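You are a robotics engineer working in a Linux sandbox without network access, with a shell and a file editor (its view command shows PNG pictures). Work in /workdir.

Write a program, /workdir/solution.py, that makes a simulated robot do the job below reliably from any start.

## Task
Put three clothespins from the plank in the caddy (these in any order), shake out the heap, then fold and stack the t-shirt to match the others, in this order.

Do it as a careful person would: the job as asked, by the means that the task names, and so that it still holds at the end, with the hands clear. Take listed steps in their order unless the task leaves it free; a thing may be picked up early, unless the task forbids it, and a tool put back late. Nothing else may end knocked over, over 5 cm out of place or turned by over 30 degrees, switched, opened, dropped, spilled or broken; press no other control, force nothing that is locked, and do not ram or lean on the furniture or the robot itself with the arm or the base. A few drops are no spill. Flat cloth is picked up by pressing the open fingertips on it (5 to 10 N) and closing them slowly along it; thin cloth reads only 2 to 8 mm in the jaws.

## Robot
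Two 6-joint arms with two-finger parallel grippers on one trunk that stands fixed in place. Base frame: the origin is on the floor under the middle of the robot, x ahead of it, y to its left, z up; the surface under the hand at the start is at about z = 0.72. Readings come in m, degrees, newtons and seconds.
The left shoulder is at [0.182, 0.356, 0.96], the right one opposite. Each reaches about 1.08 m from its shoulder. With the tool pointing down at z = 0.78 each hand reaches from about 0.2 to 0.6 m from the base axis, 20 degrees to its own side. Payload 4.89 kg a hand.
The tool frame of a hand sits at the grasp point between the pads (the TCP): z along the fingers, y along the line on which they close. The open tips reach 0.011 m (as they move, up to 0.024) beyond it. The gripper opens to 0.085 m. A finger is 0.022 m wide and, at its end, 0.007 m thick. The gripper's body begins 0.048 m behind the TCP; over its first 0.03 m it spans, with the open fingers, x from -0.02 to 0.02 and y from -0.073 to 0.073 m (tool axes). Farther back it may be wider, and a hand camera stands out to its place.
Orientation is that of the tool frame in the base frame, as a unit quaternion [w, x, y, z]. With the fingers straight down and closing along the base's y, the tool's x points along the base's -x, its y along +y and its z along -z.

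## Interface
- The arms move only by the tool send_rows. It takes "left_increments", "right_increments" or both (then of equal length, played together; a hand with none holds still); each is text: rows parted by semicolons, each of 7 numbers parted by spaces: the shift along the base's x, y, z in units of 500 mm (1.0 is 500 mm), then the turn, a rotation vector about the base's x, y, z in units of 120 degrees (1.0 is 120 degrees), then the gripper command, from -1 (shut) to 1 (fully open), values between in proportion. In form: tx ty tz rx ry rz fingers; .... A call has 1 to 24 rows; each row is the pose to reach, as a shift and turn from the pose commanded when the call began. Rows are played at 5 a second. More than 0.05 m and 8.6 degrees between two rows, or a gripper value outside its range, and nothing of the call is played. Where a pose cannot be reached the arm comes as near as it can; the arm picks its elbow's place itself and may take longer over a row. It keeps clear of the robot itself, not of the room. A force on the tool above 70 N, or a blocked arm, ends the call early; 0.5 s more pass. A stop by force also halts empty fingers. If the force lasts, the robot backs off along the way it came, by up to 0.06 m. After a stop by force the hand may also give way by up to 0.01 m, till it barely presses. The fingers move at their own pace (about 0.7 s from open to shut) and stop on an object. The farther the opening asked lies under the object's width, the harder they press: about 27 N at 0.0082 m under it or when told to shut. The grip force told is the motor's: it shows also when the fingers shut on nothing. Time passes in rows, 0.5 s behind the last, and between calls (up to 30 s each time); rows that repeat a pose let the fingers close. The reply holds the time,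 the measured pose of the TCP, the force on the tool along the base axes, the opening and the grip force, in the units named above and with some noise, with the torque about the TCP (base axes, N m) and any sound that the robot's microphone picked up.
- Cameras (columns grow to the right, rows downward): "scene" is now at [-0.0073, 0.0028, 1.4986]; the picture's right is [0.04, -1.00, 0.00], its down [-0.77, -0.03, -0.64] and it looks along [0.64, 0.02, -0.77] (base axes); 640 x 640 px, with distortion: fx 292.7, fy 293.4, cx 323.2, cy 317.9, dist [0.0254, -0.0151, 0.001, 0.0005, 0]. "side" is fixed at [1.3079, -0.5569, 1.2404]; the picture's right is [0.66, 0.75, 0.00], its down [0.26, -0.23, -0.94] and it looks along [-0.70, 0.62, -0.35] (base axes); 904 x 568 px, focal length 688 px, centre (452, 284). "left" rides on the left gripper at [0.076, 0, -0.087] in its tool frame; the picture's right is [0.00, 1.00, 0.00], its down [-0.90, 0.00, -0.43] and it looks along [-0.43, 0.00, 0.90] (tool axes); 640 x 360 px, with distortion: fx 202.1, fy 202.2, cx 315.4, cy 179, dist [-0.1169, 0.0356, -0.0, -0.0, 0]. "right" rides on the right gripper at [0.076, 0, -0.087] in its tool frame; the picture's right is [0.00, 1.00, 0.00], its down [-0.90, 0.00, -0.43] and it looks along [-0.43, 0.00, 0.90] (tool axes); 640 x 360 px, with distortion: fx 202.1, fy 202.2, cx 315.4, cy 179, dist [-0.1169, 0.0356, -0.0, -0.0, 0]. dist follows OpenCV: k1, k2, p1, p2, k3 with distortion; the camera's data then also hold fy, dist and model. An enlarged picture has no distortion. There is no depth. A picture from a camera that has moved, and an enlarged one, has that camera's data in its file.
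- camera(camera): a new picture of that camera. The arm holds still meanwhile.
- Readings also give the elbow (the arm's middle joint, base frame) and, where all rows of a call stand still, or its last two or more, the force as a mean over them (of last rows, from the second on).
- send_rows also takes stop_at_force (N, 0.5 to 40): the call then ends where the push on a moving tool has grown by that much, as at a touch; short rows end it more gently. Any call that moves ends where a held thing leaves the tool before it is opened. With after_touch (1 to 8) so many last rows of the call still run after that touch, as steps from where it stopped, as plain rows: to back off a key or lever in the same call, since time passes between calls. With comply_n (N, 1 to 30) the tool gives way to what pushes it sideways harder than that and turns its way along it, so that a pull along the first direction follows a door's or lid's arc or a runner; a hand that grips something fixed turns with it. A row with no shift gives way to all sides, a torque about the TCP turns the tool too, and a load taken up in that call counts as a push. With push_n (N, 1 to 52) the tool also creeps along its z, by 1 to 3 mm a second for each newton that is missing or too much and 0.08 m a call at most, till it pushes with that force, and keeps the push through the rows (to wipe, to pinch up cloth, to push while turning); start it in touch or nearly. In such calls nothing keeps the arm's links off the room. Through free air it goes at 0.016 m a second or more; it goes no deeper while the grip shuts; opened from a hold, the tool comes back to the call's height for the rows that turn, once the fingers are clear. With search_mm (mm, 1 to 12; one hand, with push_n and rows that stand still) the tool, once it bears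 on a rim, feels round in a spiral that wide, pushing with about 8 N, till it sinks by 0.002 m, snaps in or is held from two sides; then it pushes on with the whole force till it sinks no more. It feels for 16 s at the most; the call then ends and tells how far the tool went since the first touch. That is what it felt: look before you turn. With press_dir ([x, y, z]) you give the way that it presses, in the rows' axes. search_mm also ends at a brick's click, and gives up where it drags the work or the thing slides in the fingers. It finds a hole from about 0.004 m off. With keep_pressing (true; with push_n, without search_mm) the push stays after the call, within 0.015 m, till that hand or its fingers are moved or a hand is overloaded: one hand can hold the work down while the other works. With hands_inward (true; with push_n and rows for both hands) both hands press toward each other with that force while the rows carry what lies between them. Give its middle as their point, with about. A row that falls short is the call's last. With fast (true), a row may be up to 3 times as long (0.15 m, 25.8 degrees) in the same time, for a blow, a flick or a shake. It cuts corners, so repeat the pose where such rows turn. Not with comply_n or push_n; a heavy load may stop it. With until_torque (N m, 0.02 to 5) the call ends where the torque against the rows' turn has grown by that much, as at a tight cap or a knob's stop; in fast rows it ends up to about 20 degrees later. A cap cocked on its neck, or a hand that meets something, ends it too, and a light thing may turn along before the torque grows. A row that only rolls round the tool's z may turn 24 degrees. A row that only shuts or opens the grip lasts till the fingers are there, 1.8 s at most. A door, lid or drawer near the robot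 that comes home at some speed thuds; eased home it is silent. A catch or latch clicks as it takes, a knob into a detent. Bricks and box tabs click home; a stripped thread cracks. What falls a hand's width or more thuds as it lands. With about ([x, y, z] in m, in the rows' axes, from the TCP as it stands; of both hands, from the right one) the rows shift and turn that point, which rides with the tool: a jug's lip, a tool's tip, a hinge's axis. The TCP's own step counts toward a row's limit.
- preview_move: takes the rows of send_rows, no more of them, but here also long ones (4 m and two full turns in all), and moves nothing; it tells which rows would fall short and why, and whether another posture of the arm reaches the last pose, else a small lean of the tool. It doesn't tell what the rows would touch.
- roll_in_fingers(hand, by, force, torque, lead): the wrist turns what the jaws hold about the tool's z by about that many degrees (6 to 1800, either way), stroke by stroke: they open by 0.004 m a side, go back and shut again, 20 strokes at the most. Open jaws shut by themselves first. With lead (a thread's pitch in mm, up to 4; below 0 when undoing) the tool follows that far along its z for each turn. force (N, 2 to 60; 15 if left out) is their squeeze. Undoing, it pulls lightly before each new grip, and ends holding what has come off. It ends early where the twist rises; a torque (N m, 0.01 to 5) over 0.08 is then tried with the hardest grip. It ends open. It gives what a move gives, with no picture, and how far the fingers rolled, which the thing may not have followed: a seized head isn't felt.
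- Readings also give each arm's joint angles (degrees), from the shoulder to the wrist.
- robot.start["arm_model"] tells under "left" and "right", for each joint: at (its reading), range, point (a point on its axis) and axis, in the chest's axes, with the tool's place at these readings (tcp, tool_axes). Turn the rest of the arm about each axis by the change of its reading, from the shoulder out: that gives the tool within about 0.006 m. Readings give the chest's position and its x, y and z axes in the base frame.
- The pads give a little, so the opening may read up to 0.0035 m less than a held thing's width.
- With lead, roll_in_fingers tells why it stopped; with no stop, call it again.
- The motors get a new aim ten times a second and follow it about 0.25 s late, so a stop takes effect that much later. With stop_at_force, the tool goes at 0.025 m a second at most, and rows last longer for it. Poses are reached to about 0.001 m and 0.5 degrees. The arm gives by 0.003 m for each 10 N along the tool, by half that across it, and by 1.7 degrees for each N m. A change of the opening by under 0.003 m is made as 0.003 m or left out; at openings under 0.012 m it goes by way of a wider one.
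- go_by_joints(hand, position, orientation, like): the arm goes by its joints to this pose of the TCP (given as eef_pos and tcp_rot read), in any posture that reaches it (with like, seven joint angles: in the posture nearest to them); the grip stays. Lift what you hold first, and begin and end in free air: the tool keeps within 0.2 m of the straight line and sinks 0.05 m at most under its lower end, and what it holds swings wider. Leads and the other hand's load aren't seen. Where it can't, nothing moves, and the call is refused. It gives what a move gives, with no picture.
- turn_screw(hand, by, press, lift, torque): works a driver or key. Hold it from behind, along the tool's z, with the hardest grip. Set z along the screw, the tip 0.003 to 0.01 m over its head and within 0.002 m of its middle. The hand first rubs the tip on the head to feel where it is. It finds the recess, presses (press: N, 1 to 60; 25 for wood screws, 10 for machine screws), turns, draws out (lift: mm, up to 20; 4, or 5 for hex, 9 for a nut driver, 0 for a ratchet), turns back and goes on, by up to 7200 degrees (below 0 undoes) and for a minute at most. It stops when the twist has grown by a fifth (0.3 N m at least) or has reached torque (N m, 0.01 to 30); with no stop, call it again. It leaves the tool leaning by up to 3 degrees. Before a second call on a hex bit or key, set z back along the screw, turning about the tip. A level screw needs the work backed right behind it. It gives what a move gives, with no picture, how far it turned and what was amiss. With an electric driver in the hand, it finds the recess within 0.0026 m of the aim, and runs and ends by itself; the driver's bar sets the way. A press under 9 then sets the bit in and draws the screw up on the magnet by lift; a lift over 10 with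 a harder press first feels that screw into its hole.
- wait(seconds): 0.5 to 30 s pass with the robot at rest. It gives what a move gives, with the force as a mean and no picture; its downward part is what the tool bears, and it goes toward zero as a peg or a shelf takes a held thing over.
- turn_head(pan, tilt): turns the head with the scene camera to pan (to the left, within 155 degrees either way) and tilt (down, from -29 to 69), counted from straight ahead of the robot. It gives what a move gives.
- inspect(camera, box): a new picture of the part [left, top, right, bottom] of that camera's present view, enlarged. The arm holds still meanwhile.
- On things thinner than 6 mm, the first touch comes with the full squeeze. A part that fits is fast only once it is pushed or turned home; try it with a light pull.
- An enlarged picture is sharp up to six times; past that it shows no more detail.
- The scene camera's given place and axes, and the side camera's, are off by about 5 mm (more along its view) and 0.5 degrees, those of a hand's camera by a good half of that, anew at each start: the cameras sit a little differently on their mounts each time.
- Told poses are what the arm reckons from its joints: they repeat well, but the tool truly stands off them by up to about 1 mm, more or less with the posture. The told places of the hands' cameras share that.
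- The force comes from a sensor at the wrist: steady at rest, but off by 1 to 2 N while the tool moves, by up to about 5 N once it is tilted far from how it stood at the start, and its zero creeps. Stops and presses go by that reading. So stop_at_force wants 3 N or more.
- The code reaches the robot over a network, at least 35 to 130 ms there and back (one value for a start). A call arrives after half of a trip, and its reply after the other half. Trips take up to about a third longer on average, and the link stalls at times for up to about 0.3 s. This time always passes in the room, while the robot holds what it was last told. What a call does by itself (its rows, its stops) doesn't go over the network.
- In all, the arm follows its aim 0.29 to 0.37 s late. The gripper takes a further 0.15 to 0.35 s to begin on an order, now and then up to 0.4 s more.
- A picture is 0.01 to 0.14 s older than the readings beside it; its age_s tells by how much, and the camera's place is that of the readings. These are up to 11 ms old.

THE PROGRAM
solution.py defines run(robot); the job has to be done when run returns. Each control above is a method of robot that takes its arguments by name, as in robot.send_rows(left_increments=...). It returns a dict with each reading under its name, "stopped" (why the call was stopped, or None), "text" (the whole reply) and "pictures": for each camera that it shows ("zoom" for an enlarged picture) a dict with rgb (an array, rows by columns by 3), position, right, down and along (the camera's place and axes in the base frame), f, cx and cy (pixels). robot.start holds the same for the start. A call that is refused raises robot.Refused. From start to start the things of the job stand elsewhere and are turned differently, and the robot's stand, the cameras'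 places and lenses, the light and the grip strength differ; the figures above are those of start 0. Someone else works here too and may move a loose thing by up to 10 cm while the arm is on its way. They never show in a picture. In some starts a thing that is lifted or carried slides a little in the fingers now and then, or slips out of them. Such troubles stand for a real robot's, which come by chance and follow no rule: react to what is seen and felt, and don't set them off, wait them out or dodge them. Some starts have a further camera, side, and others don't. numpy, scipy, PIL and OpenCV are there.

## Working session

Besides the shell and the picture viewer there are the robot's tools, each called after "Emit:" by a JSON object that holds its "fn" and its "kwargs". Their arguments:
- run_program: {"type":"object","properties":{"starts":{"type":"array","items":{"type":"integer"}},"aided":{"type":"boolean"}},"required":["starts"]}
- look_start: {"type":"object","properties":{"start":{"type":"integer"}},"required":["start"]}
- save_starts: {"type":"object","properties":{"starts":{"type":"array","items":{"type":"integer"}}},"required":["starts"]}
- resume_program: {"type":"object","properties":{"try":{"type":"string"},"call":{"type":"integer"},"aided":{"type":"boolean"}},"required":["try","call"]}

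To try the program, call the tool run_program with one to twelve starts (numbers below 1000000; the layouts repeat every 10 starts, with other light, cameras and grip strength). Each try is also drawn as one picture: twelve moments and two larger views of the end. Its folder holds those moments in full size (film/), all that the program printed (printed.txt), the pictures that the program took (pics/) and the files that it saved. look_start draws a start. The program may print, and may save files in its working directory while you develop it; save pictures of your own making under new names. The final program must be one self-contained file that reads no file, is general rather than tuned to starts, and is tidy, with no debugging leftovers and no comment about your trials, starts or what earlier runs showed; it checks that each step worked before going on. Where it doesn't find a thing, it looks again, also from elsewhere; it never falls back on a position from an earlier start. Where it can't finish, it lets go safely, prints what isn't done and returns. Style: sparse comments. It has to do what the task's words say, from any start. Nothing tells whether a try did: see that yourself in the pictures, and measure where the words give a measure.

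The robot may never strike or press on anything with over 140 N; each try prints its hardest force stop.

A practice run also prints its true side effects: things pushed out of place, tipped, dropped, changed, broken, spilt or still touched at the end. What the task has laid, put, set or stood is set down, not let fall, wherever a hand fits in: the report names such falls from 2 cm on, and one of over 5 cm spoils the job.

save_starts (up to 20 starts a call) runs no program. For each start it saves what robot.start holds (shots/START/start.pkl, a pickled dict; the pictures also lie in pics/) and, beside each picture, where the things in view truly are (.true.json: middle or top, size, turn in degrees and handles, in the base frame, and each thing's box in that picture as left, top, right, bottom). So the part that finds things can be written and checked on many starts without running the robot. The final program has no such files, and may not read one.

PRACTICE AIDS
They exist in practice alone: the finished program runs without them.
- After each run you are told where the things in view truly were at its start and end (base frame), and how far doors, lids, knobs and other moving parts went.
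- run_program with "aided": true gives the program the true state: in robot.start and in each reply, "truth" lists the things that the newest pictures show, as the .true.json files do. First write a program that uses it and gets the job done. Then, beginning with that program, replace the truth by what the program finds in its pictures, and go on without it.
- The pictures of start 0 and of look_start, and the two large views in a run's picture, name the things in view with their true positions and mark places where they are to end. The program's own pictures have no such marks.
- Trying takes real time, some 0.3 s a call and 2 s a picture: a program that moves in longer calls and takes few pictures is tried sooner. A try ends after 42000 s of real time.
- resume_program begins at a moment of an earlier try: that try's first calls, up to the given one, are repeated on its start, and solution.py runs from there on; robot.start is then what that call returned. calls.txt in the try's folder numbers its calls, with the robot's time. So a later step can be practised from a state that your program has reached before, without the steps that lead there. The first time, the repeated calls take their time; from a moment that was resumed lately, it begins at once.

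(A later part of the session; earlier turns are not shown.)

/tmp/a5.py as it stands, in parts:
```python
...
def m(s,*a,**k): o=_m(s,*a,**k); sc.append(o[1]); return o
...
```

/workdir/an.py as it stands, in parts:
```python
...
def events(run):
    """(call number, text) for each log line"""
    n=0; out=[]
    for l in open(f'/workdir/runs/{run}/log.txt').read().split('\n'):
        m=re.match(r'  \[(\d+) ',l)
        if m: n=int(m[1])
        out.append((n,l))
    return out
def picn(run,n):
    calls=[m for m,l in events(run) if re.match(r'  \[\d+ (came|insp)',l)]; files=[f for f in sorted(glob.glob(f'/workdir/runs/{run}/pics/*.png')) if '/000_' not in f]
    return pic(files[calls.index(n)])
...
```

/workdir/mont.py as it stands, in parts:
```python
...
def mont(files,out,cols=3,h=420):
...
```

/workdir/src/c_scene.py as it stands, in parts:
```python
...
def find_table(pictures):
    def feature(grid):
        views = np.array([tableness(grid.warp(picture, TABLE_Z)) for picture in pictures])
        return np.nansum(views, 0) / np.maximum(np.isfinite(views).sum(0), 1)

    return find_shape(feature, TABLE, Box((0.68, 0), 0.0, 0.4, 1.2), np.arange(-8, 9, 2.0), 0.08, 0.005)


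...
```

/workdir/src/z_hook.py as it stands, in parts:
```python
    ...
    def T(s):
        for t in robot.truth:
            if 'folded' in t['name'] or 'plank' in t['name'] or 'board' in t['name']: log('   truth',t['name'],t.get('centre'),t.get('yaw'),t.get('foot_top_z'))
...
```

```bash
cd /workdir && for k in 58 68 78 50 54 55 53; do echo "== $k"; sed -n '/draw_out/,$p' runs/025_start$k/log.txt | grep "MID\|see_pile Box\|^> stroke\|STOP\|stroke False\|find_plank\|straighten" | cut -c1-135 | awk '/STOP/ && /g0.0000/ {next} {print}' | sed -n '/MID/,$p' | head -24; done
```

```text
== 58
MID
< see_pile Box([0.862 0.583] -0.1 0.354 0.278)
> stroke ((-0.045, -0.145), 90.000, -22.000, 0.000, 0.098) 
< see_pile Box([0.886 0.67 ] 2.5 0.354 0.278)
> stroke ((-0.090, -0.145), 90.000, -22.000, 0.000, 0.043) 
< see_pile Box([0.899 0.701] 0.4 0.354 0.278)
> stroke ((-0.183, -0.060), 8.000, 0.000, 0.000, 0.016) 
< see_pile Box([0.914 0.703] 0.4 0.354 0.278)
> straighten_plank () 
= find_plank (Box([0.838 0.406] -3.8 0.320 0.150), 0.802)
  [160 send w6 t329.9+1.9] rows 8 l [0.389 0.461 0.776] F[ 0.2 -0.4 -0.5] g0.0027/35 STOP stopped in row 7 (left hand): the force on th
== 68
MID
< see_pile Box([0.86  0.598] 2.7 0.354 0.278)
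> stroke ((-0.090, -0.145), 90.000, -22.000, 0.000, 0.077) 
< see_pile Box([0.887 0.673] -1.3 0.354 0.278)
> stroke ((-0.183, -0.060), 8.000, 22.000, 0.000, 0.039) 
< see_pile Box([0.92  0.688] -1.3 0.354 0.278)
> stroke ((0.060, -0.145), 90.000, 0.000, 0.000, 0.019) 
< see_pile Box([0.917 0.714] -0.1 0.354 0.278)
> straighten_plank () 
= find_plank (Box([0.836 0.423] -6.0 0.320 0.150), 0.753)
  [165 send w7 t337.4+2.1] rows 8 l [0.398 0.468 0.771] F[ 0.  -0.5  1. ] g0.0027/35 STOP stopped in row 8 (left hand): the force on th
== 78
MID
< see_pile Box([0.851 0.593] -0.1 0.354 0.278)
> stroke ((-0.045, -0.145), 90.000, -22.000, 0.000, 0.116) 
< see_pile Box([0.875 0.7  ] 4.6 0.354 0.278)
> stroke ((-0.188, -0.030), 1.000, 22.000, 0.000, 0.049) 
< see_pile Box([0.918 0.717] 3.5 0.354 0.278)
> straighten_plank () 
= find_plank (Box([0.836 0.413] -6.0 0.320 0.150), 0.801)
  [148 send w7 t313.4+2.1] rows 8 l [0.389 0.461 0.771] F[-0.6 -0.9  0.1] g0.0029/19 STOP stopped in row 7 (left hand): the force on th
== 50
MID
< see_pile Box([0.888 0.565] 5.8 0.354 0.278)
> stroke ((0.000, -0.145), 90.000, 0.000, 0.000, 0.114) 
  [122 send w16 t254.4+3.7] rows 9 l [0.901 0.444 0.751] F[-0.1  0.5  0.7] g0.0851/0 STOP stopped in row 5 (left hand): the force on th
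  [123 send w8 t258.1+1.7] rows 8 l [0.9   0.448 0.76 ] F[-0.3  0.2  0.1] g0.0851/0 STOP stopped in row 4 (left hand): the force on the
< stroke False
< see_pile Box([0.882 0.6  ] 6.6 0.354 0.278)
> stroke ((-0.090, -0.145), 90.000, -22.000, 0.000, 0.104) 
  [129 send w16 t271.6+4.8] rows 8 l [0.828 0.496 0.754] F[0.1 1.7 1.9] g0.0851/0 STOP stopped in row 7 (left hand): the force on the t
< see_pile Box([0.911 0.684] 2.3 0.354 0.278)
> stroke ((-0.183, -0.060), 8.000, 0.000, 0.000, 0.020) 
< see_pile Box([0.929 0.688] 1.8 0.354 0.278)
> straighten_plank () 
= find_plank (Box([0.858 0.368] 15.0 0.320 0.150), 0.776)
  [144 send w11 t304.0+2.5] rows 6 l [0.877 0.286 0.738] F[-0.4 -0.2  0.7] g0.0851/0 STOP stopped in row 3 (left hand): the force on th
= find_plank (Box([0.854 0.375] 13.5 0.320 0.150), 0.776)
  [151 send w6 t319.1+2.5] rows 6 l [0.871 0.296 0.738] F[-0.5 -0.1  0.6] g0.0851/0 STOP stopped in row 4 (left hand): the force on the
= find_plank (Box([0.851 0.387] 12.0 0.320 0.150), 0.778)
  [158 send w6 t333.7+2.8] rows 6 l [0.862 0.312 0.737] F[-0.2  0.   0.4] g0.0851/0 STOP stopped in row 6 (left hand): the force on the
= find_plank (Box([0.849 0.405] 9.0 0.320 0.150), 0.767)
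  [171 send w9 t364.8+2.1] rows 8 l [0.555 0.201 0.771] F[-0.1 -0.8 -0.1] g0.0028/25 STOP stopped in row 8 (left hand): the force on th
== 54
MID
< see_pile Box([0.891 0.467] 2.8 0.354 0.278)
> stroke ((-0.045, -0.145), 90.000, 0.000, 0.000, 0.035) 
< see_pile Box([0.896 0.491] -0.0 0.354 0.278)
> stroke ((-0.045, -0.145), 90.000, -22.000, 0.000, 0.097) 
< see_pile Box([0.92  0.574] 2.5 0.354 0.278)
> straighten_plank () 
= find_plank (Box([0.86  0.294] -3.8 0.320 0.150), 0.788)
  [157 send w7 t333.0+1.4] rows 8 l [0.733 0.132 0.79 ] F[-0.8  0.6 -0.3] g0.0028/17 STOP stopped in row 4 (left hand): the force on th
== 55
MID
< see_pile Box([0.878 0.531] -0.8 0.354 0.278)
> stroke ((-0.045, -0.145), 90.000, -22.000, 0.000, 0.069) 
< see_pile Box([0.896 0.596] 2.4 0.354 0.278)
> stroke ((-0.183, -0.060), 8.000, 22.000, 0.000, 0.034) 
< see_pile Box([0.919 0.606] 1.2 0.354 0.278)
> stroke ((-0.045, -0.145), 90.000, 0.000, 0.000, 0.036) 
< see_pile Box([0.92  0.639] -0.2 0.354 0.278)
> straighten_plank () 
= find_plank (Box([0.849 0.383] -0.8 0.320 0.150), 0.757)
  [153 send w9 t338.7+1.5] rows 8 l [0.664 0.358 0.785] F[0.4 0.1 1.1] g0.0027/28 STOP stopped in row 5 (left hand): the force on the t
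== 53
MID
< see_pile Box([ 0.545 -0.727] -179.8 0.354 0.278)
> stroke ((-0.090, -0.145), 90.000, -22.000, 0.000, 0.082) 
< see_pile Box([ 0.511 -0.794] -183.3 0.354 0.278)
> stroke ((0.120, -0.145), 90.000, -22.000, 0.000, 0.031) 
< see_pile Box([ 0.513 -0.815] -177.5 0.354 0.278)
> straighten_plank () 
= find_plank (Box([ 0.544 -0.521] 0.0 0.320 0.150), 0.785)
  [150 send w7 t323.1+2.0] rows 8 r [ 0.638 -0.412  0.774] F[ 0.5 -0.5 -0.9] g0.0027/34 STOP stopped in row 7 (right hand): the force o
```

```bash
cd /workdir && cat > /tmp/t7.py <<'E'
exec(open('/workdir/an.py').read())
run='025_start88'; ev=events(run); cams=[n for n,l in ev if ' came ' in l]; ims=[]
for r in range(3):
    ps=[picn(run,n) for n in cams[3*r:3*r+3]]; T,s=find_table(ps); f=[fn(ps,T) for fn in (find_pile,find_plank,find_caddy)]
    print(T.centre,T.yaw,'%.3f'%s,[(b.centre,round(b.yaw),round(float(x),3)) for b,x in f])
    ims+=[p['rgb'][...,::-1].copy() for p in ps]
mont(ims,'v/m.jpg',3,360)
E
python /tmp/t7.py; grep -h "^= find_table" runs/02[0-5]*/log.txt runs/016*/log.txt | awk '{print $NF}' | tr -d ')' | sort -n | tr '\n' ' '
```

```text
[0.731 0.246] -0.75 0.218 [(array([0.899, 0.701]), 0, 0.693), (array([0.826, 0.413]), -7, 0.588), (array([0.455, 0.445]), 77, 0.726)]
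[0.731 0.241] -0.75 0.217 [(array([0.901, 0.7  ]), 2, 0.634), (array([0.828, 0.412]), -7, 0.596), (array([0.457, 0.446]), 76, 0.751)]
[0.731 0.236] -0.75 0.248 [(array([0.9  , 0.705]), -1, 0.67), (array([0.826, 0.415]), -7, 0.58), (array([0.455, 0.448]), 76, 0.705)]
0.285 0.286 0.296 0.334 0.341 0.346 0.356 0.358 0.364 0.371 0.374 0.378 0.379 0.383 0.383 0.389 0.394 0.397 0.402 0.408 0.409 0.409 0.411 0.414 0.414 0.416 0.417 0.426 0.433 0.434 0.436 0.484 0.506 0.508 0.509 0.509 0.512 0.543 
```

View /workdir/v/m.jpg

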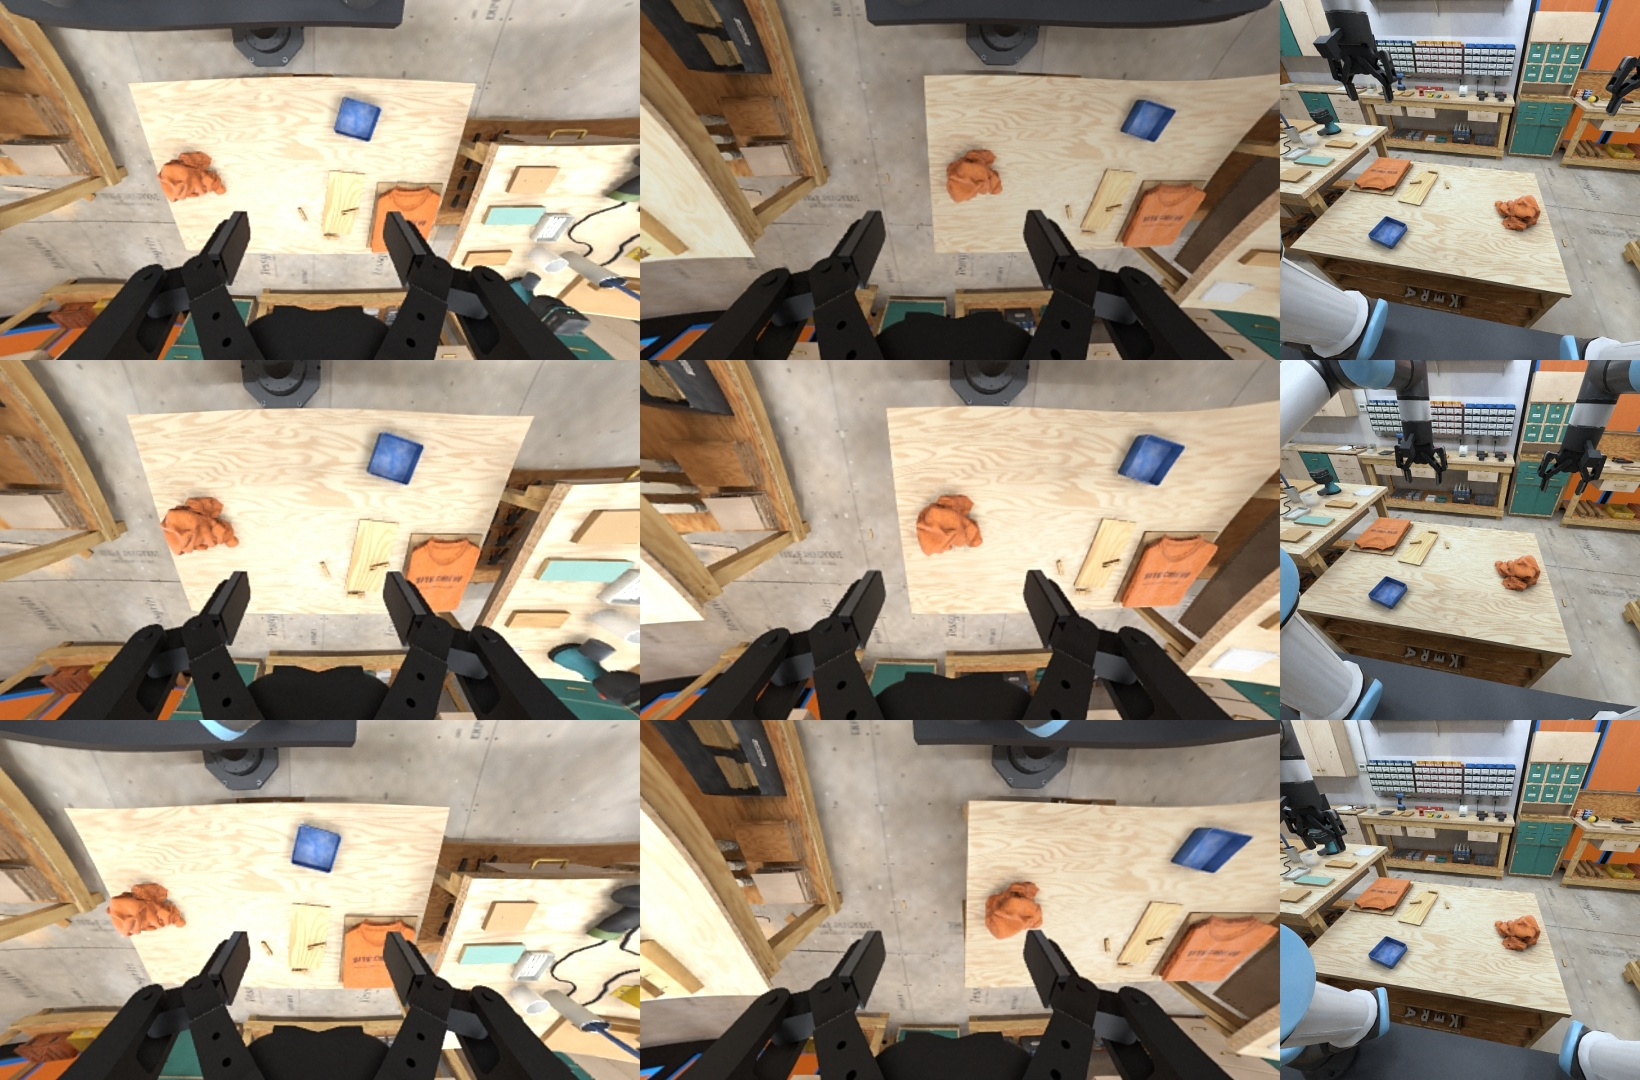

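```bash
cd /workdir; ls; wc -l src/*.py; cat src/c_scene.py
```

```text
__pycache__
an.py
dbg.sh
ev.py
ld.py
lib.py
mk.sh
mock.py
mock2.py
mock3.py
mock4.py
mont.py
old
oldbase.py
orth.py
pics
res.py
runs
shots
solution.py
src
start0
t4.py
v
  268 src/a_rig.py
  251 src/b_see.py
  115 src/c_scene.py
  251 src/d_pins.py
  199 src/e_line.py
  198 src/f_pile.py
  294 src/g_shirt.py
    6 src/layouts.py
   71 src/x_debug.py
   49 src/z_dbg.py
    8 src/z_gen.py
   15 src/z_hook.py
   16 src/z_pile.py
    7 src/z_plank.py
   28 src/z_res.py
   35 src/z_run.py
   21 src/z_test1.py
 1832 total
TABLE = rectangle(0.83, 1.29)
PLANK, PLANK_Z = rectangle(0.32, 0.15), TABLE_Z + 0.014
PIN, PIN_HEIGHT = rectangle(0.08, 0.018), 0.016
CADDY, CADDY_Z = rectangle(0.135, 0.135), TABLE_Z + 0.045
PILE = mirrored([(-0.166, 0.04), (-0.178, 0.07), (-0.158, 0.095), (-0.146, 0.139), (0.176, 0.137)])
PILE_Z, STACKED_Z, CHEST = TABLE_Z + 0.053, TABLE_Z + 0.061, -0.011
CLEAR_VIEW = [130, 0, 510, 212]


def seen_in(pictures, feature, z):
    return lambda grid: np.median([feature(grid.warp(picture, z)) for picture in pictures], 0)


def around(xy, size):
    return Box(xy, 0.0, 2 * size, 2 * size)


def find_table(pictures):
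    def feature(grid):
        views = np.array([tableness(grid.warp(picture, TABLE_Z)) for picture in pictures])
        return np.nansum(views, 0) / np.maximum(np.isfinite(views).sum(0), 1)

    return find_shape(feature, TABLE, Box((0.68, 0), 0.0, 0.4, 1.2), np.arange(-8, 9, 2.0), 0.08, 0.005)


def find_pile(pictures, area, yaws=np.arange(-180, 180, 6.0), z=PILE_Z - 0.012):
    """The pile's frame points from the collar to the fold."""
    return find_shape(seen_in(pictures, redness, z), PILE, area, yaws)


def find_plank(pictures, area):
    return find_shape(seen_in(pictures, yellowness, PLANK_Z), PLANK, area, np.arange(-90, 90, 6.0))


def find_caddy(pictures, area):
    return find_shape(seen_in(pictures, blueness, CADDY_Z), CADDY, area, np.arange(0, 90, 8.0), 0.02, 0.0015)


class Scene:
    """Where things are. The inner hand works at the pile's end of the table, the outer one at the heap's."""

    def __init__(self, rig):
        self.rig = rig
        for x, y, z in ((0.42, 0.3, 1.38), (0.5, 0.2, 1.3), (0.4, 0.45, 1.3)):
            rig.move({hand: to((x, y * SIDE[hand]), z, 0, (0, 0), OPEN) for hand in HANDS})
            pictures = [rig.picture(camera) for camera in (*HANDS, 'scene')]
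            self.table, score = find_table(pictures)
            found = [find(pictures, self.table) for find in (find_pile, find_plank, find_caddy)]
            if min(score, *(score for _, score in found)) > 0.25:
                break
        else:
            raise Trouble('the table, pile, plank and caddy are not all in sight')
        self.pile, self.plank, self.caddy = (box for box, _ in found)
        self.inner = 'left' if self.pile.centre[1] > self.table.centre[1] else 'right'
        self.outer, self.side = OTHER[self.inner], -SIDE[self.inner]
        self.near = self.table.centre[0] - self.table.length / 2
        self.end = self.table.centre[1] + self.side * self.table.width / 2
        self.bench = Box(self.table.at(0, -self.side * (self.table.width / 2 + 0.53)), self.table.yaw, 2.0, 1.0)
        self.board = self.pile
        self.clear([self.outer])
        self.see_pile(np.arange(-180, 180, 6.0))
        self.board = Box(self.pile.at(-0.008), self.pile.yaw, 0.37, 0.3)

    def rest(self, hand):
        return to((0.45, 0.55 * SIDE[hand]), 1.25, 0, (0, 0), OPEN)

    def clear(self, hands):
        """Takes these hands up and back to their sides."""
        self.rig.move({hand: to(z=max(self.rig.pose[hand][2], 0.9)) for hand in hands}, {hand: self.rest(hand) for hand in hands})

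    def hover(self, hand, xy, height, yaw=None, gap=OPEN):
        """A pose from which the hand's camera has xy in the clear middle of its view."""
        yaw = heading(xy - AXIS[hand]) if yaw is None else yaw
        spot = xy + (0.05 - 0.1 * height) * toward(yaw)
        spans = np.maximum(reach(hand, spot) - np.arange(0, 0.3, 0.01), 0.3)
        poses = within_reach(hand, to(AXIS[hand] + spans[:, None] * unit(spot - AXIS[hand]), TABLE_Z + height, yaw, (0, 0), gap))
        axes = finger_axis(poses[:, 4:6])
        return poses[norm(poses[:, :2] + height * axes[:, :2] / np.maximum(-axes[:, 2:], 0.1) - spot).argmin()]

    def look(self, hand, xy, height, yaw=None, gap=OPEN, box=None):
        self.rig.move(*self.rig.travel(hand, self.hover(hand, xy, height, yaw, gap)))
        return self.rig.picture(hand, box)

    def locate(self, name, find, height, least, **view):
        """Looks down on a thing; where it is not right below, looks from higher up and then again from close."""
        xy, up = getattr(self, name).centre, 0
        for attempt in range(7):
            picture = self.look(self.inner, xy, height + up, **view)
            box, score = find([picture], around(xy, 0.13 + up))
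            if score > least and not up and norm(box.centre - xy) < 0.05:
                setattr(self, name, box)
                return box
            up = 0 if score > 0.6 * least and (up or score > least) else 0.12 + 0.03 * attempt
            xy = xy if up else box.centre
        raise Trouble('the %s is not in sight' % name)

    def see_pile(self, turns=np.arange(-36, 37, 6.0), z=PILE_Z - 0.012):
        yaw = self.pile.yaw
        return self.locate('pile', lambda pictures, area: find_pile(pictures, area, yaw + turns, z), 0.44, 0.5)

    def see_caddy(self, **view):
        return self.locate('caddy', find_caddy, 0.2, 0.5, **view)

    def clash(self, hand, poses, **heights):
        """Cost of poses for the arm's reach, its wrist's turn and its nearness to things."""
        balls, twist = skeleton(hand, poses)
        balls = balls[..., 9:, :]
        gaps = [norm(balls[..., :2] - MAST) - 0.08 - balls[..., 3]]
        tops = {'table': TABLE_Z, 'plank': PLANK_Z, 'pile': PILE_Z, 'caddy': CADDY_Z, 'bench': 0.94} | heights
        for name, top in tops.items():
            gaps.append(np.hypot(over(getattr(self, name).distance(balls[..., :2])), over(balls[..., 2] - top)) - balls[..., 3])
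        return (strain(hand, poses[..., :3], poses[..., 4:6]) + 10 * over(np.abs(twist) - 160) + 0.03 * np.abs(twist)
                + 4000 * over(0.012 - np.min(gaps, (0, -1))) + 3000 * over(0.28 - reach(hand, poses[..., :2])))
```

```bash
cd /workdir; cat src/a_rig.py src/b_see.py
```

```text
"""Clothespins into the caddy; then the t-shirt is shaken out, folded and put on its pile."""
import itertools

import cv2
import numpy as np
from scipy.spatial.transform import Rotation

HANDS = ('left', 'right')
SIDE = {'left': 1, 'right': -1}
OTHER = {'left': 'right', 'right': 'left'}
AXIS = {hand: np.array([0.06, 0.42 * SIDE[hand]]) for hand in HANDS}
MAST = np.array([-0.04, 0.0])
SHOULDER_Z, TABLE_Z = 0.96, 0.72
TIP, OPEN = 0.024, 0.085
UP = np.array([0.0, 0.0, 1.0])
DOWN = Rotation.from_matrix(np.diag([-1.0, 1.0, -1.0]))
TRAVEL, CARRY, LAY, FINE = 0.125, 0.085, 0.05, 0.025


class Trouble(Exception):
    """A step did not work."""


def norm(v):
    return np.linalg.norm(v, axis=-1)


def dot(a, b):
    return (a * b).sum(-1)


def over(value):
    return np.maximum(value, 0)


def unit(v):
    return v / np.maximum(norm(v), 1e-9)[..., None]


def heading(v):
    return np.degrees(np.arctan2(v[..., 1], v[..., 0]))


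def toward(degrees):
    return np.stack([np.cos(np.radians(degrees)), np.sin(np.radians(degrees))], -1)


def sine(degrees):
    return np.sin(np.radians(degrees))


def left_of(v):
    return np.stack([-v[..., 1], v[..., 0]], -1)


def wrap(degrees, period=360):
    return (degrees + period / 2) % period - period / 2


def at_height(xy, z):
    return np.concatenate([xy, np.broadcast_to(z, xy.shape[:-1])[..., None]], -1)


def combinations(*values):
    return [a.ravel().astype(float) for a in np.meshgrid(*values, indexing='ij')]


def to(xy=(None, None), z=None, yaw=None, tilt=(None, None), gap=None):
    """Poses of the shut fingertips; tilt is the way they point, in degrees. What is left out stays."""
    xy, tilt = np.array(xy, float), np.array(tilt, float)
    parts = xy[..., 0], xy[..., 1], z, yaw, tilt[..., 0], tilt[..., 1], gap
    return np.stack(np.broadcast_arrays(*(np.array(part, float) for part in parts)), -1)


def finger_axis(tilt):
    angle = np.radians(norm(tilt))[..., None]
    return np.concatenate([unit(tilt) * np.sin(angle), -np.cos(angle)], -1)


def rotation(pose):
    lean = Rotation.from_rotvec([pose[5], -pose[4], 0], degrees=True)
    return lean * Rotation.from_euler('z', pose[3], degrees=True) * DOWN


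def tcp(pose):
    return pose[:3] - TIP * finger_axis(pose[4:6])


def reach(hand, xy):
    return norm(xy - AXIS[hand])


def natural_yaw(hand, yaw, xy):
    """The same yaw, counted the way that the wrist turns to it."""
    radial = heading(xy - AXIS[hand]) + 9 * SIDE[hand]
    return radial + wrap(yaw - radial)


def arm_plane(hand, xy):
    aside = np.degrees(np.arcsin(0.134 / np.maximum(reach(hand, xy), 0.135)))
    return toward(heading(xy - AXIS[hand]) + SIDE[hand] * aside)


def wrist_of(hand, tip, tilt):
    """The last two joints, the arm's plane, and the span from shoulder to wrist, which may be 0.13 to 0.817 m."""
    axis = finger_axis(tilt)
    flange = tip - (0.242 + TIP) * axis
    ahead = arm_plane(hand, flange[..., :2])
    wrist = flange - 0.1 * unit(np.cross(axis, at_height(left_of(ahead), 0)))
    out = dot(wrist[..., :2] - AXIS[hand], ahead)
    return flange, wrist, ahead, np.hypot(out, wrist[..., 2] - SHOULDER_Z) * np.sign(out + 0.05)


def strain(hand, tip, tilt):
    span = wrist_of(hand, tip, tilt)[3]
    return 1500 * over(span - 0.79) + 20000 * over(span - 0.811) + 6000 * over(0.17 - span)


def within_reach(hand, poses, step=1.0):
    """Tilts each pose outward or inward as far as the arm needs to get there."""
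    extra = np.arange(-45.0, 140, step)
    tilts = poses[:, None, 4:6] + extra[:, None] * arm_plane(hand, poses[:, None, :2])
    best = (np.abs(extra) + strain(hand, poses[:, None, :3], tilts)).argmin(1)
    poses = poses.copy()
    poses[:, 4:6] = tilts[np.arange(len(poses)), best]
    return poses


def skeleton(hand, poses):
    """Balls (x, y, z, radius) that cover the arm down to the fingers, and the last joint's angle."""
    tip, axis = poses[..., :3], finger_axis(poses[..., 4:6])
    flange, wrist, ahead, span = wrist_of(hand, tip, poses[..., 4:6])
    level = at_height(toward(poses[..., 3]), 0)
    front = level - (dot(level, axis) / (1 - axis[..., 2]))[..., None] * (axis - UP)
    side = np.cross(front, axis)
    shoulder = at_height(AXIS[hand], SHOULDER_Z) + 0 * tip
    span = np.clip(span, 0.1, 0.816)
    rise = np.arcsin(np.clip((wrist[..., 2] - SHOULDER_Z) / span, -1, 1)) + np.arccos((0.027 + span ** 2) / (0.85 * span))
    elbow = shoulder + 0.425 * at_height(ahead * np.cos(rise)[..., None], np.sin(rise))
    offset = -0.134 * SIDE[hand] * at_height(left_of(ahead), 0)
    palm, camera = tip - 0.085 * axis, tip - 0.111 * axis - 0.076 * front
    links = [(shoulder - 0.2 * UP, shoulder, 0.08, 3), (shoulder + offset, elbow + offset, 0.065, 6), (elbow, wrist - offset, 0.055, 6),
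             (wrist - offset / 2, wrist, 0.05, 2), (flange, tip - 0.125 * axis, 0.045, 4),
             (palm - 0.045 * side, palm + 0.045 * side, 0.022, 4), (camera, camera, 0.028, 1)]
    balls = [at_height(a + share * (b - a), radius) for a, b, radius, count in links for share in np.linspace(0, 1, count)]
    last = unit(flange - wrist)
    twist = np.degrees(np.arctan2(dot(np.cross(front, last), axis), dot(last, front)))
    wanted = poses[..., 3] - heading(ahead)
    return np.stack(balls, -2), wanted + wrap(twist - wanted)


def apart(a, b):
    """Least gap between two sets of balls."""
    return (norm(a[..., :, None, :3] - b[..., None, :, :3]) - a[..., :, None, 3] - b[..., None, :, 3]).min((-1, -2))


class Rig:
    """Both arms, moved along straight legs between poses."""

    def __init__(self, robot):
        self.robot, self.read = robot, robot.start
        self.sent = {hand: self.measured(hand) for hand in HANDS}
        self.pose = {hand: pose.copy() for hand, pose in self.sent.items()}
        self.unsure = set()

    def measured(self, hand):
        w, x, y, z = self.read[hand + '_tcp_rot']
        turn = Rotation.from_quat([x, y, z, w])
        axis = turn.apply(UP)
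        tip = np.array(self.read[hand + '_eef_pos']) + TIP * axis
        tilt = unit(axis[:2]) * np.degrees(np.arccos(np.clip(-axis[2], -1, 1)))
        yaw = (Rotation.from_rotvec([tilt[1], -tilt[0], 0], degrees=True).inv() * turn * DOWN).as_rotvec(degrees=True)[2]
        gap = 0 if self.read[hand + '_gripper_force'] > 1.5 else self.gap(hand)
        return to(tip[:2], tip[2], natural_yaw(hand, yaw, tip[:2]), tilt, gap)

    def gap(self, hand):
        return self.read[hand + '_finger_gap']

    def force(self, hand):
        return np.array(self.read[hand + '_force'], float)

    def holds(self, hand):
        return self.pose[hand][6] == 0 and self.gap(hand) > 0.0012

    def picture(self, camera, box=None):
        if box:
            return self.robot.inspect(camera=camera, box=box)['pictures']['zoom']
        return self.robot.camera(camera=camera)['pictures'][camera]

    def rows(self, legs, scale):
        """Each leg gives poses by hand, and may give its 'pace' (m a row) or its least number of 'rows'."""
        now, last, rows = dict(self.pose), dict(self.sent), []
        for leg in legs:
            aim = {h: np.where(np.isnan(leg[h]), now[h], leg[h]) if h in leg else now[h] for h in HANDS}
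            count = leg.get('rows', 1)
            for h in HANDS:
                change = aim[h] - now[h]
                count = max(count, norm(change[:3]) / leg.get('pace', TRAVEL), (abs(change[3]) + norm(change[4:6])) / 22)
            share = np.linspace(0, 1, int(np.ceil(count - 1e-6)) + 1)[1:, None]
            path = {h: within_reach(h, now[h] + share * (aim[h] - now[h])) if h in leg
                    else np.tile(last[h], (len(share), 1)) for h in HANDS}
            for i in range(len(share)):
                size = max(max((rotation(path[h][i]) * rotation(last[h]).inv()).magnitude() / 0.135,
                               norm(tcp(path[h][i]) - tcp(last[h])) / 0.046) for h in HANDS)
                parts = max(int(np.ceil(size / scale)), 1)
                for part in range(1, parts + 1):
                    between = {h: last[h] + part / parts * (path[h][i] - last[h]) for h in HANDS}
                    rows.append({h: np.append(between[h][:6], aim[h][6]) for h in HANDS})
                last = rows[-1]
            now = aim
        return rows, now

    def move(self, *legs, touch=None, press=None):
        """Plays the legs, pressing with a force or until a touch (N); tells whether it touched."""
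        hands = [h for h in HANDS if any(h in leg for leg in legs)]
        options = {'stop_at_force': touch} if touch else {'push_n': press} if press else {'fast': True}
        rows, self.pose = self.rows(legs, 3 if 'fast' in options else 1)
        planned = dict(self.sent)
        for first in range(0, len(rows), 24):
            batch = rows[first:first + 24]
            start = planned if press else self.sent
            text = {h + '_increments': '; '.join(self.row_text(start[h], row[h]) for row in batch) for h in hands}
            try:
                self.read = self.robot.send_rows(**text, **options)
            except self.robot.Refused as refusal:
                self.pose = {h: pose.copy() for h, pose in self.sent.items()}
                raise Trouble(str(refusal))
            planned, stopped = batch[-1], self.read['stopped']
            for h in hands:
                self.keep_track(h, planned[h], bool(stopped or press))
            if stopped:
                if touch and 'left the tool' not in stopped:
                    return True
                raise Trouble(stopped)
        return False

    def keep_track(self, hand, aim, astray):
        """Rows count from the pose last commanded, which after a stop or a press has to be read off."""
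        found = self.measured(hand)
        found[3], found[6] = aim[3] + wrap(found[3] - aim[3]), aim[6]
        free = hand in self.unsure and norm(self.force(hand)) < 3
        self.sent[hand] = found if astray or free or norm(found[:3] - aim[:3]) > 0.02 else aim
        if astray:
            self.pose[hand] = found.copy()
            self.unsure.add(hand)
        elif free:
            self.unsure.discard(hand)

    @staticmethod
    def row_text(start, pose):
        turn = (rotation(pose) * rotation(start).inv()).as_rotvec(degrees=True)
        values = [*(tcp(pose) - tcp(start)) / 0.5, *turn / 120, np.clip(2 * pose[6] / OPEN - 1, -1, 1)]
        return ' '.join('%.5f' % value for value in values)

    def nearest_yaw(self, hand, yaw, xy, period=180):
        """Of the yaws that are alike, the one that is quickest to turn to and that the wrist allows at xy."""
        options = wrap(yaw, period) + np.arange(-360, 361, period)
        twist = np.abs(options - heading(arm_plane(hand, xy)))
        return options[(np.abs(options - self.pose[hand][3]) + 20 * over(twist - 115)).argmin()]

    def travel(self, hand, pose, clear=TABLE_Z + 0.12):
        """Legs that go up, across and down to a pose."""
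        now, high = self.pose[hand], pose.copy()
        high[2] = max(pose[2], clear)
        legs = [{hand: to(z=clear), 'pace': LAY}] if now[2] < clear - 0.01 else []
        return legs + [{hand: high}] + ([{hand: pose, 'pace': LAY}] if pose[2] < clear else [])


def project(picture, points):
    offset = points - np.array(picture['position'])
    depth = np.maximum(offset @ np.array(picture['along']), 1e-3)
    x, y = offset @ np.array(picture['right']) / depth, offset @ np.array(picture['down']) / depth
    if picture.get('dist') is not None:
        k1, k2, p1, p2, k3 = picture['dist']
        r2 = np.minimum(x * x + y * y, 6)
        scale = 1 + r2 * (k1 + r2 * (k2 + r2 * k3))
        x, y = x * scale + 2 * p1 * x * y + p2 * (r2 + 2 * x * x), y * scale + p1 * (r2 + 2 * y * y) + 2 * p2 * x * y
    return np.stack([picture['f'] * x + picture['cx'], picture.get('fy', picture['f']) * y + picture['cy']], -1)


def ratio(colours, a, b):
    return np.log((colours[..., a] + 4) / (colours[..., b] + 4))


def disc(size):
    return cv2.getStructuringElement(cv2.MORPH_ELLIPSE, (size | 1, size | 1))


def morph(mask, operation, size):
    return cv2.morphologyEx(mask.astype(np.uint8), operation, disc(int(size))) > 0


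def blobs(mask, least):
    """Connected parts of at least so many cells, the largest first."""
    count, labels, stats, _ = cv2.connectedComponentsWithStats(mask.astype(np.uint8))
    order = sorted(range(1, count), key=lambda i: -stats[i, cv2.CC_STAT_AREA])
    return [labels == i for i in order if stats[i, cv2.CC_STAT_AREA] >= least]


class Box:
    """A rectangle on the table, or an array of them."""

    def __init__(self, centre, yaw, length=0.0, width=0.0):
        self.centre, self.yaw, self.length, self.width = np.array(centre, float), yaw, length, width
        self.along = toward(yaw)
        self.across = left_of(self.along)

    def local(self, points):
        offset = points - self.centre
        return np.stack([dot(offset, self.along), dot(offset, self.across)], -1)

    def at(self, ahead, aside=0.0):
        return self.centre + np.asarray(ahead)[..., None] * self.along + np.asarray(aside)[..., None] * self.across

    def distance(self, points):
        """Below zero inside."""
        beyond = np.abs(self.local(points)) - [self.length / 2, self.width / 2]
        return norm(over(beyond)) + np.minimum(beyond.max(-1), 0)

    def rim(self, count=2):
        """Points round the outline, so many to a side."""
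        steps = np.linspace(-1, 1, count)
        return np.array([self.at(a * self.length / 2, b * self.width / 2)
                         for a in steps for b in steps if max(abs(a), abs(b)) == 1])


class Grid:
    """Cells over a box, for looking at pictures from straight above."""

    def __init__(self, box, cell, margin=0.0):
        self.box, self.cell, self.margin, self.yaw = box, cell, margin, box.yaw
        ahead, aside = (np.arange(-size / 2 - margin, size / 2 + margin, cell) for size in (box.length, box.width))
        self.xy = box.at(ahead[:, None], aside[None, :])

    def warp(self, picture, z):
        """The picture's colours on the cells at this height; black outside it."""
        pixels = np.clip(project(picture, at_height(self.xy, z)), -9, 9999).astype(np.float32)
        return cv2.remap(picture['rgb'], pixels[..., 0], pixels[..., 1], cv2.INTER_LINEAR).astype(np.float32)

    def match(self, layers, yaws, bias=0.0):
        """Best place and yaw for (image, template) layers, and its score."""
        best = (-np.inf, None)
        for yaw in yaws:
            response = bias
            for image, template in layers:
                size = len(template)
                turn = cv2.getRotationMatrix2D((size // 2, size // 2), float(yaw - self.yaw), 1)
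                kernel = cv2.warpAffine(template, turn, (size, size))
                response = response + cv2.filter2D(image.astype(np.float32), -1, kernel, borderType=cv2.BORDER_CONSTANT)
            cell = np.unravel_index(response.argmax(), response.shape)
            if response[cell] > best[0]:
                best = (response[cell], Box(self.xy[cell], float(yaw)))
        return best[1], best[0]


def mirrored(half):
    return np.array(half + [(ahead, -aside) for ahead, aside in half[::-1]])


def rectangle(length, width):
    return mirrored([(-length / 2, width / 2), (length / 2, width / 2)])


def inward(polygon, points):
    """How far points lie inside a polygon; below zero outside."""
    sides, offsets = np.roll(polygon, -1, 0) - polygon, points[..., None, :] - polygon
    share = np.clip(dot(offsets, sides) / dot(sides, sides), 0, 1)
    winding = wrap(np.roll(heading(offsets), 1, -1) - heading(offsets)).sum(-1)
    return norm(offsets - share[..., None] * sides).min(-1) * np.where(np.abs(winding) > 180, 1, -1)


def square_cells(radius, cell):
    steps = np.arange(-int(radius / cell), int(radius / cell) + 1) * cell
    return np.stack(np.meshgrid(steps, steps, indexing='ij'), -1)


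def contrast(inside, outside):
    return (inside / inside.sum() - outside / outside.sum()).astype(np.float32)


def edge_template(polygon, cell, band):
    """Weighs a band inside the polygon's edge against one outside it."""
    depth = inward(polygon, square_cells(norm(polygon).max() + band + cell, cell))
    weight = np.clip(depth / cell, -1, 1) * over(1 - np.abs(depth) / band)
    return contrast(over(weight), over(-weight))


def find_shape(feature, polygon, area, yaws, band=0.03, cell=0.002):
    """Fits a polygon to where feature(grid) is high, with its middle in the area; gives its frame and score."""
    radius, step = norm(polygon).max() + band, yaws[1] - yaws[0]
    for size in (band / 4, cell):
        grid = Grid(area, size, radius)
        found, score = grid.match([(feature(grid), edge_template(polygon, size, band))], yaws, -9.0 * (area.distance(grid.xy) > size))
        area, yaws = Box(found.centre, 0.0, band, band), found.yaw + step * np.linspace(-0.75, 0.75, 13)
    found.length, found.width = np.ptp(polygon, axis=0)
    return found, score


def redness(colours):
    """1 on the shirts' cloth, 0 on wood, a half where nothing is seen."""
    red, lit = ratio(colours, 0, 1), colours[..., 0] > 45
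    wood = np.percentile(red[lit], 20) if lit.any() else 0
    return np.where(lit, np.clip((red - wood - 0.19) / 0.2, 0, 1), 0.5)


def blueness(colours):
    return np.clip((ratio(colours, 2, 0) - 0.1) / 0.25, 0, 1)


def yellowness(colours):
    """High on the plank's wood, low on the table's, a half on anything else."""
    yellow = ratio(colours, 1, 2)
    wood = (redness(colours) < 0.4) & (blueness(colours) == 0)
    table = np.median(yellow[wood]) if wood.any() else 0
    return np.where(wood, np.clip((yellow - table) / 0.15, 0, 1), 0.5)


def tableness(colours):
    """High where it looks as in the grid's middle, or is a shirt; not a number where nothing is seen."""
    seen = morph(colours.sum(-1) > 0, cv2.MORPH_ERODE, 3)
    smooth = cv2.medianBlur(colours, 3)
    looks = np.dstack([np.log(smooth[..., 0] + 10) / 0.6, ratio(smooth, 0, 2) / 0.25])
    rows, columns = seen.shape
    middle = np.s_[rows // 3:2 * rows // 3, columns // 3:2 * columns // 3]
    wood = np.median(looks[middle][seen[middle]], 0) if seen[middle].any() else 0
    shirts = morph(morph(redness(colours) > 0.6, cv2.MORPH_OPEN, rows // 30), cv2.MORPH_DILATE, rows // 40)
    return np.where(seen, np.maximum(over(1 - norm(looks - wood)), 0.6 * shirts), np.nan)


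WAISTLINE, FOLD, CREASE, PRINT_LENGTH = 0.183, 0.188, 0.143, 0.205
SHIRT = mirrored([(-0.153, 0.02), (-0.171, 0.073), (-0.113, 0.19), (-0.033, 0.352), (0.103, 0.292), (0.096, 0.24), (0.468, 0.24)])
HALF = np.minimum(SHIRT, [FOLD, 1])


def ink_of(colours, mask, cell):
    """How much darker than around it the cloth is where it is also less red, as lettering is and shadows are not."""
    cloth = morph(morph(mask, cv2.MORPH_CLOSE, 0.035 / cell), cv2.MORPH_ERODE, 0.015 / cell)
    usual = cv2.medianBlur(colours.astype(np.uint8), int(0.09 / cell) | 1).astype(np.float32)
    dark = 1 - colours[..., 0] / (usual[..., 0] + 1)
    return np.clip(dark / 0.3, 0, 1) * (cloth & (dark > 0.1) & (ratio(colours, 0, 2) < ratio(usual, 0, 2) - 0.08))


def find_print(grid, ink):
    """The frame of the line of lettering on the chest, either way up; None if it does not show."""
    cells = np.abs(square_cells(0.12, grid.cell))
    line = (cells[..., 0] < 0.014) & (cells[..., 1] < PRINT_LENGTH / 2)
    beside = (cells[..., 0] < 0.042) & (cells[..., 1] < PRINT_LENGTH / 2) & ~line
    frame, score = grid.match([(ink, contrast(line, beside))], np.arange(0, 180, 4))
    if score < 0.35:
        return None
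    for _ in range(2):
        inside = (Box(frame.centre, frame.yaw, 0.036, PRINT_LENGTH + 0.03).distance(grid.xy) < 0) & (ink > 0)
        ahead, aside = frame.local(grid.xy[inside]).T
        slope, offset = np.polyfit(aside, ahead, 1, w=np.sqrt(ink[inside]))
        middle = np.percentile(aside, [2, 98]).mean()
        frame = Box(frame.at(offset + slope * middle, middle), frame.yaw - np.degrees(slope))
    return frame


def wrinkles(picture, chest, z):
    """The area of sharp shadows on a folded shirt, apart from its collar and its two lines of lettering."""
    grid = Grid(Box(chest.centre, chest.yaw, 0.38, 0.3), 0.002)
    red = cv2.GaussianBlur(grid.warp(picture, z)[..., 0], (0, 0), 1.2)
    shadow = red < 0.88 * (cv2.medianBlur(red.astype(np.uint8), 25) + 1.0)
    plain = (Box(chest.at(0.025), chest.yaw, 0.27, 0.244).distance(grid.xy) < 0) & (norm(grid.xy - chest.at(-0.165)) > 0.11)
    for ahead, height in ((0, 0.044), (0.052, 0.028)):
        plain &= Box(chest.at(ahead), chest.yaw, height, PRINT_LENGTH + 0.02).distance(grid.xy) > 0
    return (shadow & plain).sum() * grid.cell ** 2


class Cloth:
    """The loose shirt as pictures show it. Its frame lies on the lettering and points to the hem."""

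    def __init__(self, grid, pictures, z, free=True):
        self.grid, mask, ink = grid, False, 0
        for picture in pictures:
            colours = cv2.GaussianBlur(grid.warp(picture, z), (0, 0), 0.0024 / grid.cell)
            seen = morph(redness(colours) > 0.5, cv2.MORPH_OPEN, 3) & free
            mask, ink = mask | seen, np.maximum(ink, ink_of(colours, seen, grid.cell))
        parts = blobs(mask, 0.004 / grid.cell ** 2)
        if not parts:
            raise Trouble('the shirt is not in sight')
        self.mask = morph(parts[0], cv2.MORPH_CLOSE, 0.03 / grid.cell)
        self.points, self.chest = grid.xy[self.mask], find_print(grid, ink * self.mask)
        self.inked = ink[self.mask].sum() * grid.cell ** 2

    def overlap(self, frame, shape):
        inside, mask = inward(shape, frame.local(self.grid.xy[::3, ::3])) > 0, self.mask[::3, ::3]
        return (inside & mask).sum() / (inside | mask).sum()

    def pose(self, yaw):
        """The shirt's frame, which outline it has, and how well that fits; in doubt it has about this yaw."""
        if self.chest:
            fits = [(Box(self.chest.centre, self.chest.yaw + turn), shape) for turn in (0, 180) for shape in (SHIRT, HALF)]
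        else:
            coarse = Grid(self.grid.box, 4 * self.grid.cell, self.grid.margin)
            image = cv2.resize(self.mask.astype(np.float32), coarse.xy.shape[1::-1], interpolation=cv2.INTER_AREA)
            layers = [(image - 0.3, np.float32(inward(SHIRT, square_cells(0.53, coarse.cell)) > 0))]
            fits = [(coarse.match(layers, yaw + np.arange(-turn, turn + 1, 4))[0], SHIRT) for turn in (20, 180)]
        fits = [(frame, shape, self.overlap(frame, shape)) for frame, shape in fits]
        return max(fits, key=lambda fit: fit[2] + 0.06 * (abs(wrap(fit[0].yaw - yaw)) < 21))

    def ends(self, frame, axis, at, band=0.012):
        """Where the cloth begins and ends along one axis of a frame, at a place on the other."""
        local = frame.local(self.points)
        line = local[np.abs(local[:, 1 - axis] - at) < band, axis]
        return np.array([line.min(), line.max()]) if len(line) else np.zeros(2)

    def inset(self, xy, depth=0.018):
        """The nearest point that lies so deep within the cloth."""
        points = self.grid.xy[morph(self.mask, cv2.MORPH_ERODE, 2 * depth / self.grid.cell)]
        return points[norm(points - xy).argmin()] if len(points) else xy

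    def tip(self, scores):
        """The point with the highest score, and the way from it into the cloth."""
        tip = self.points[np.argsort(scores)[-6:]].mean(0)
        return tip, unit(self.points[norm(self.points - tip) < 0.07].mean(0) - tip)
```

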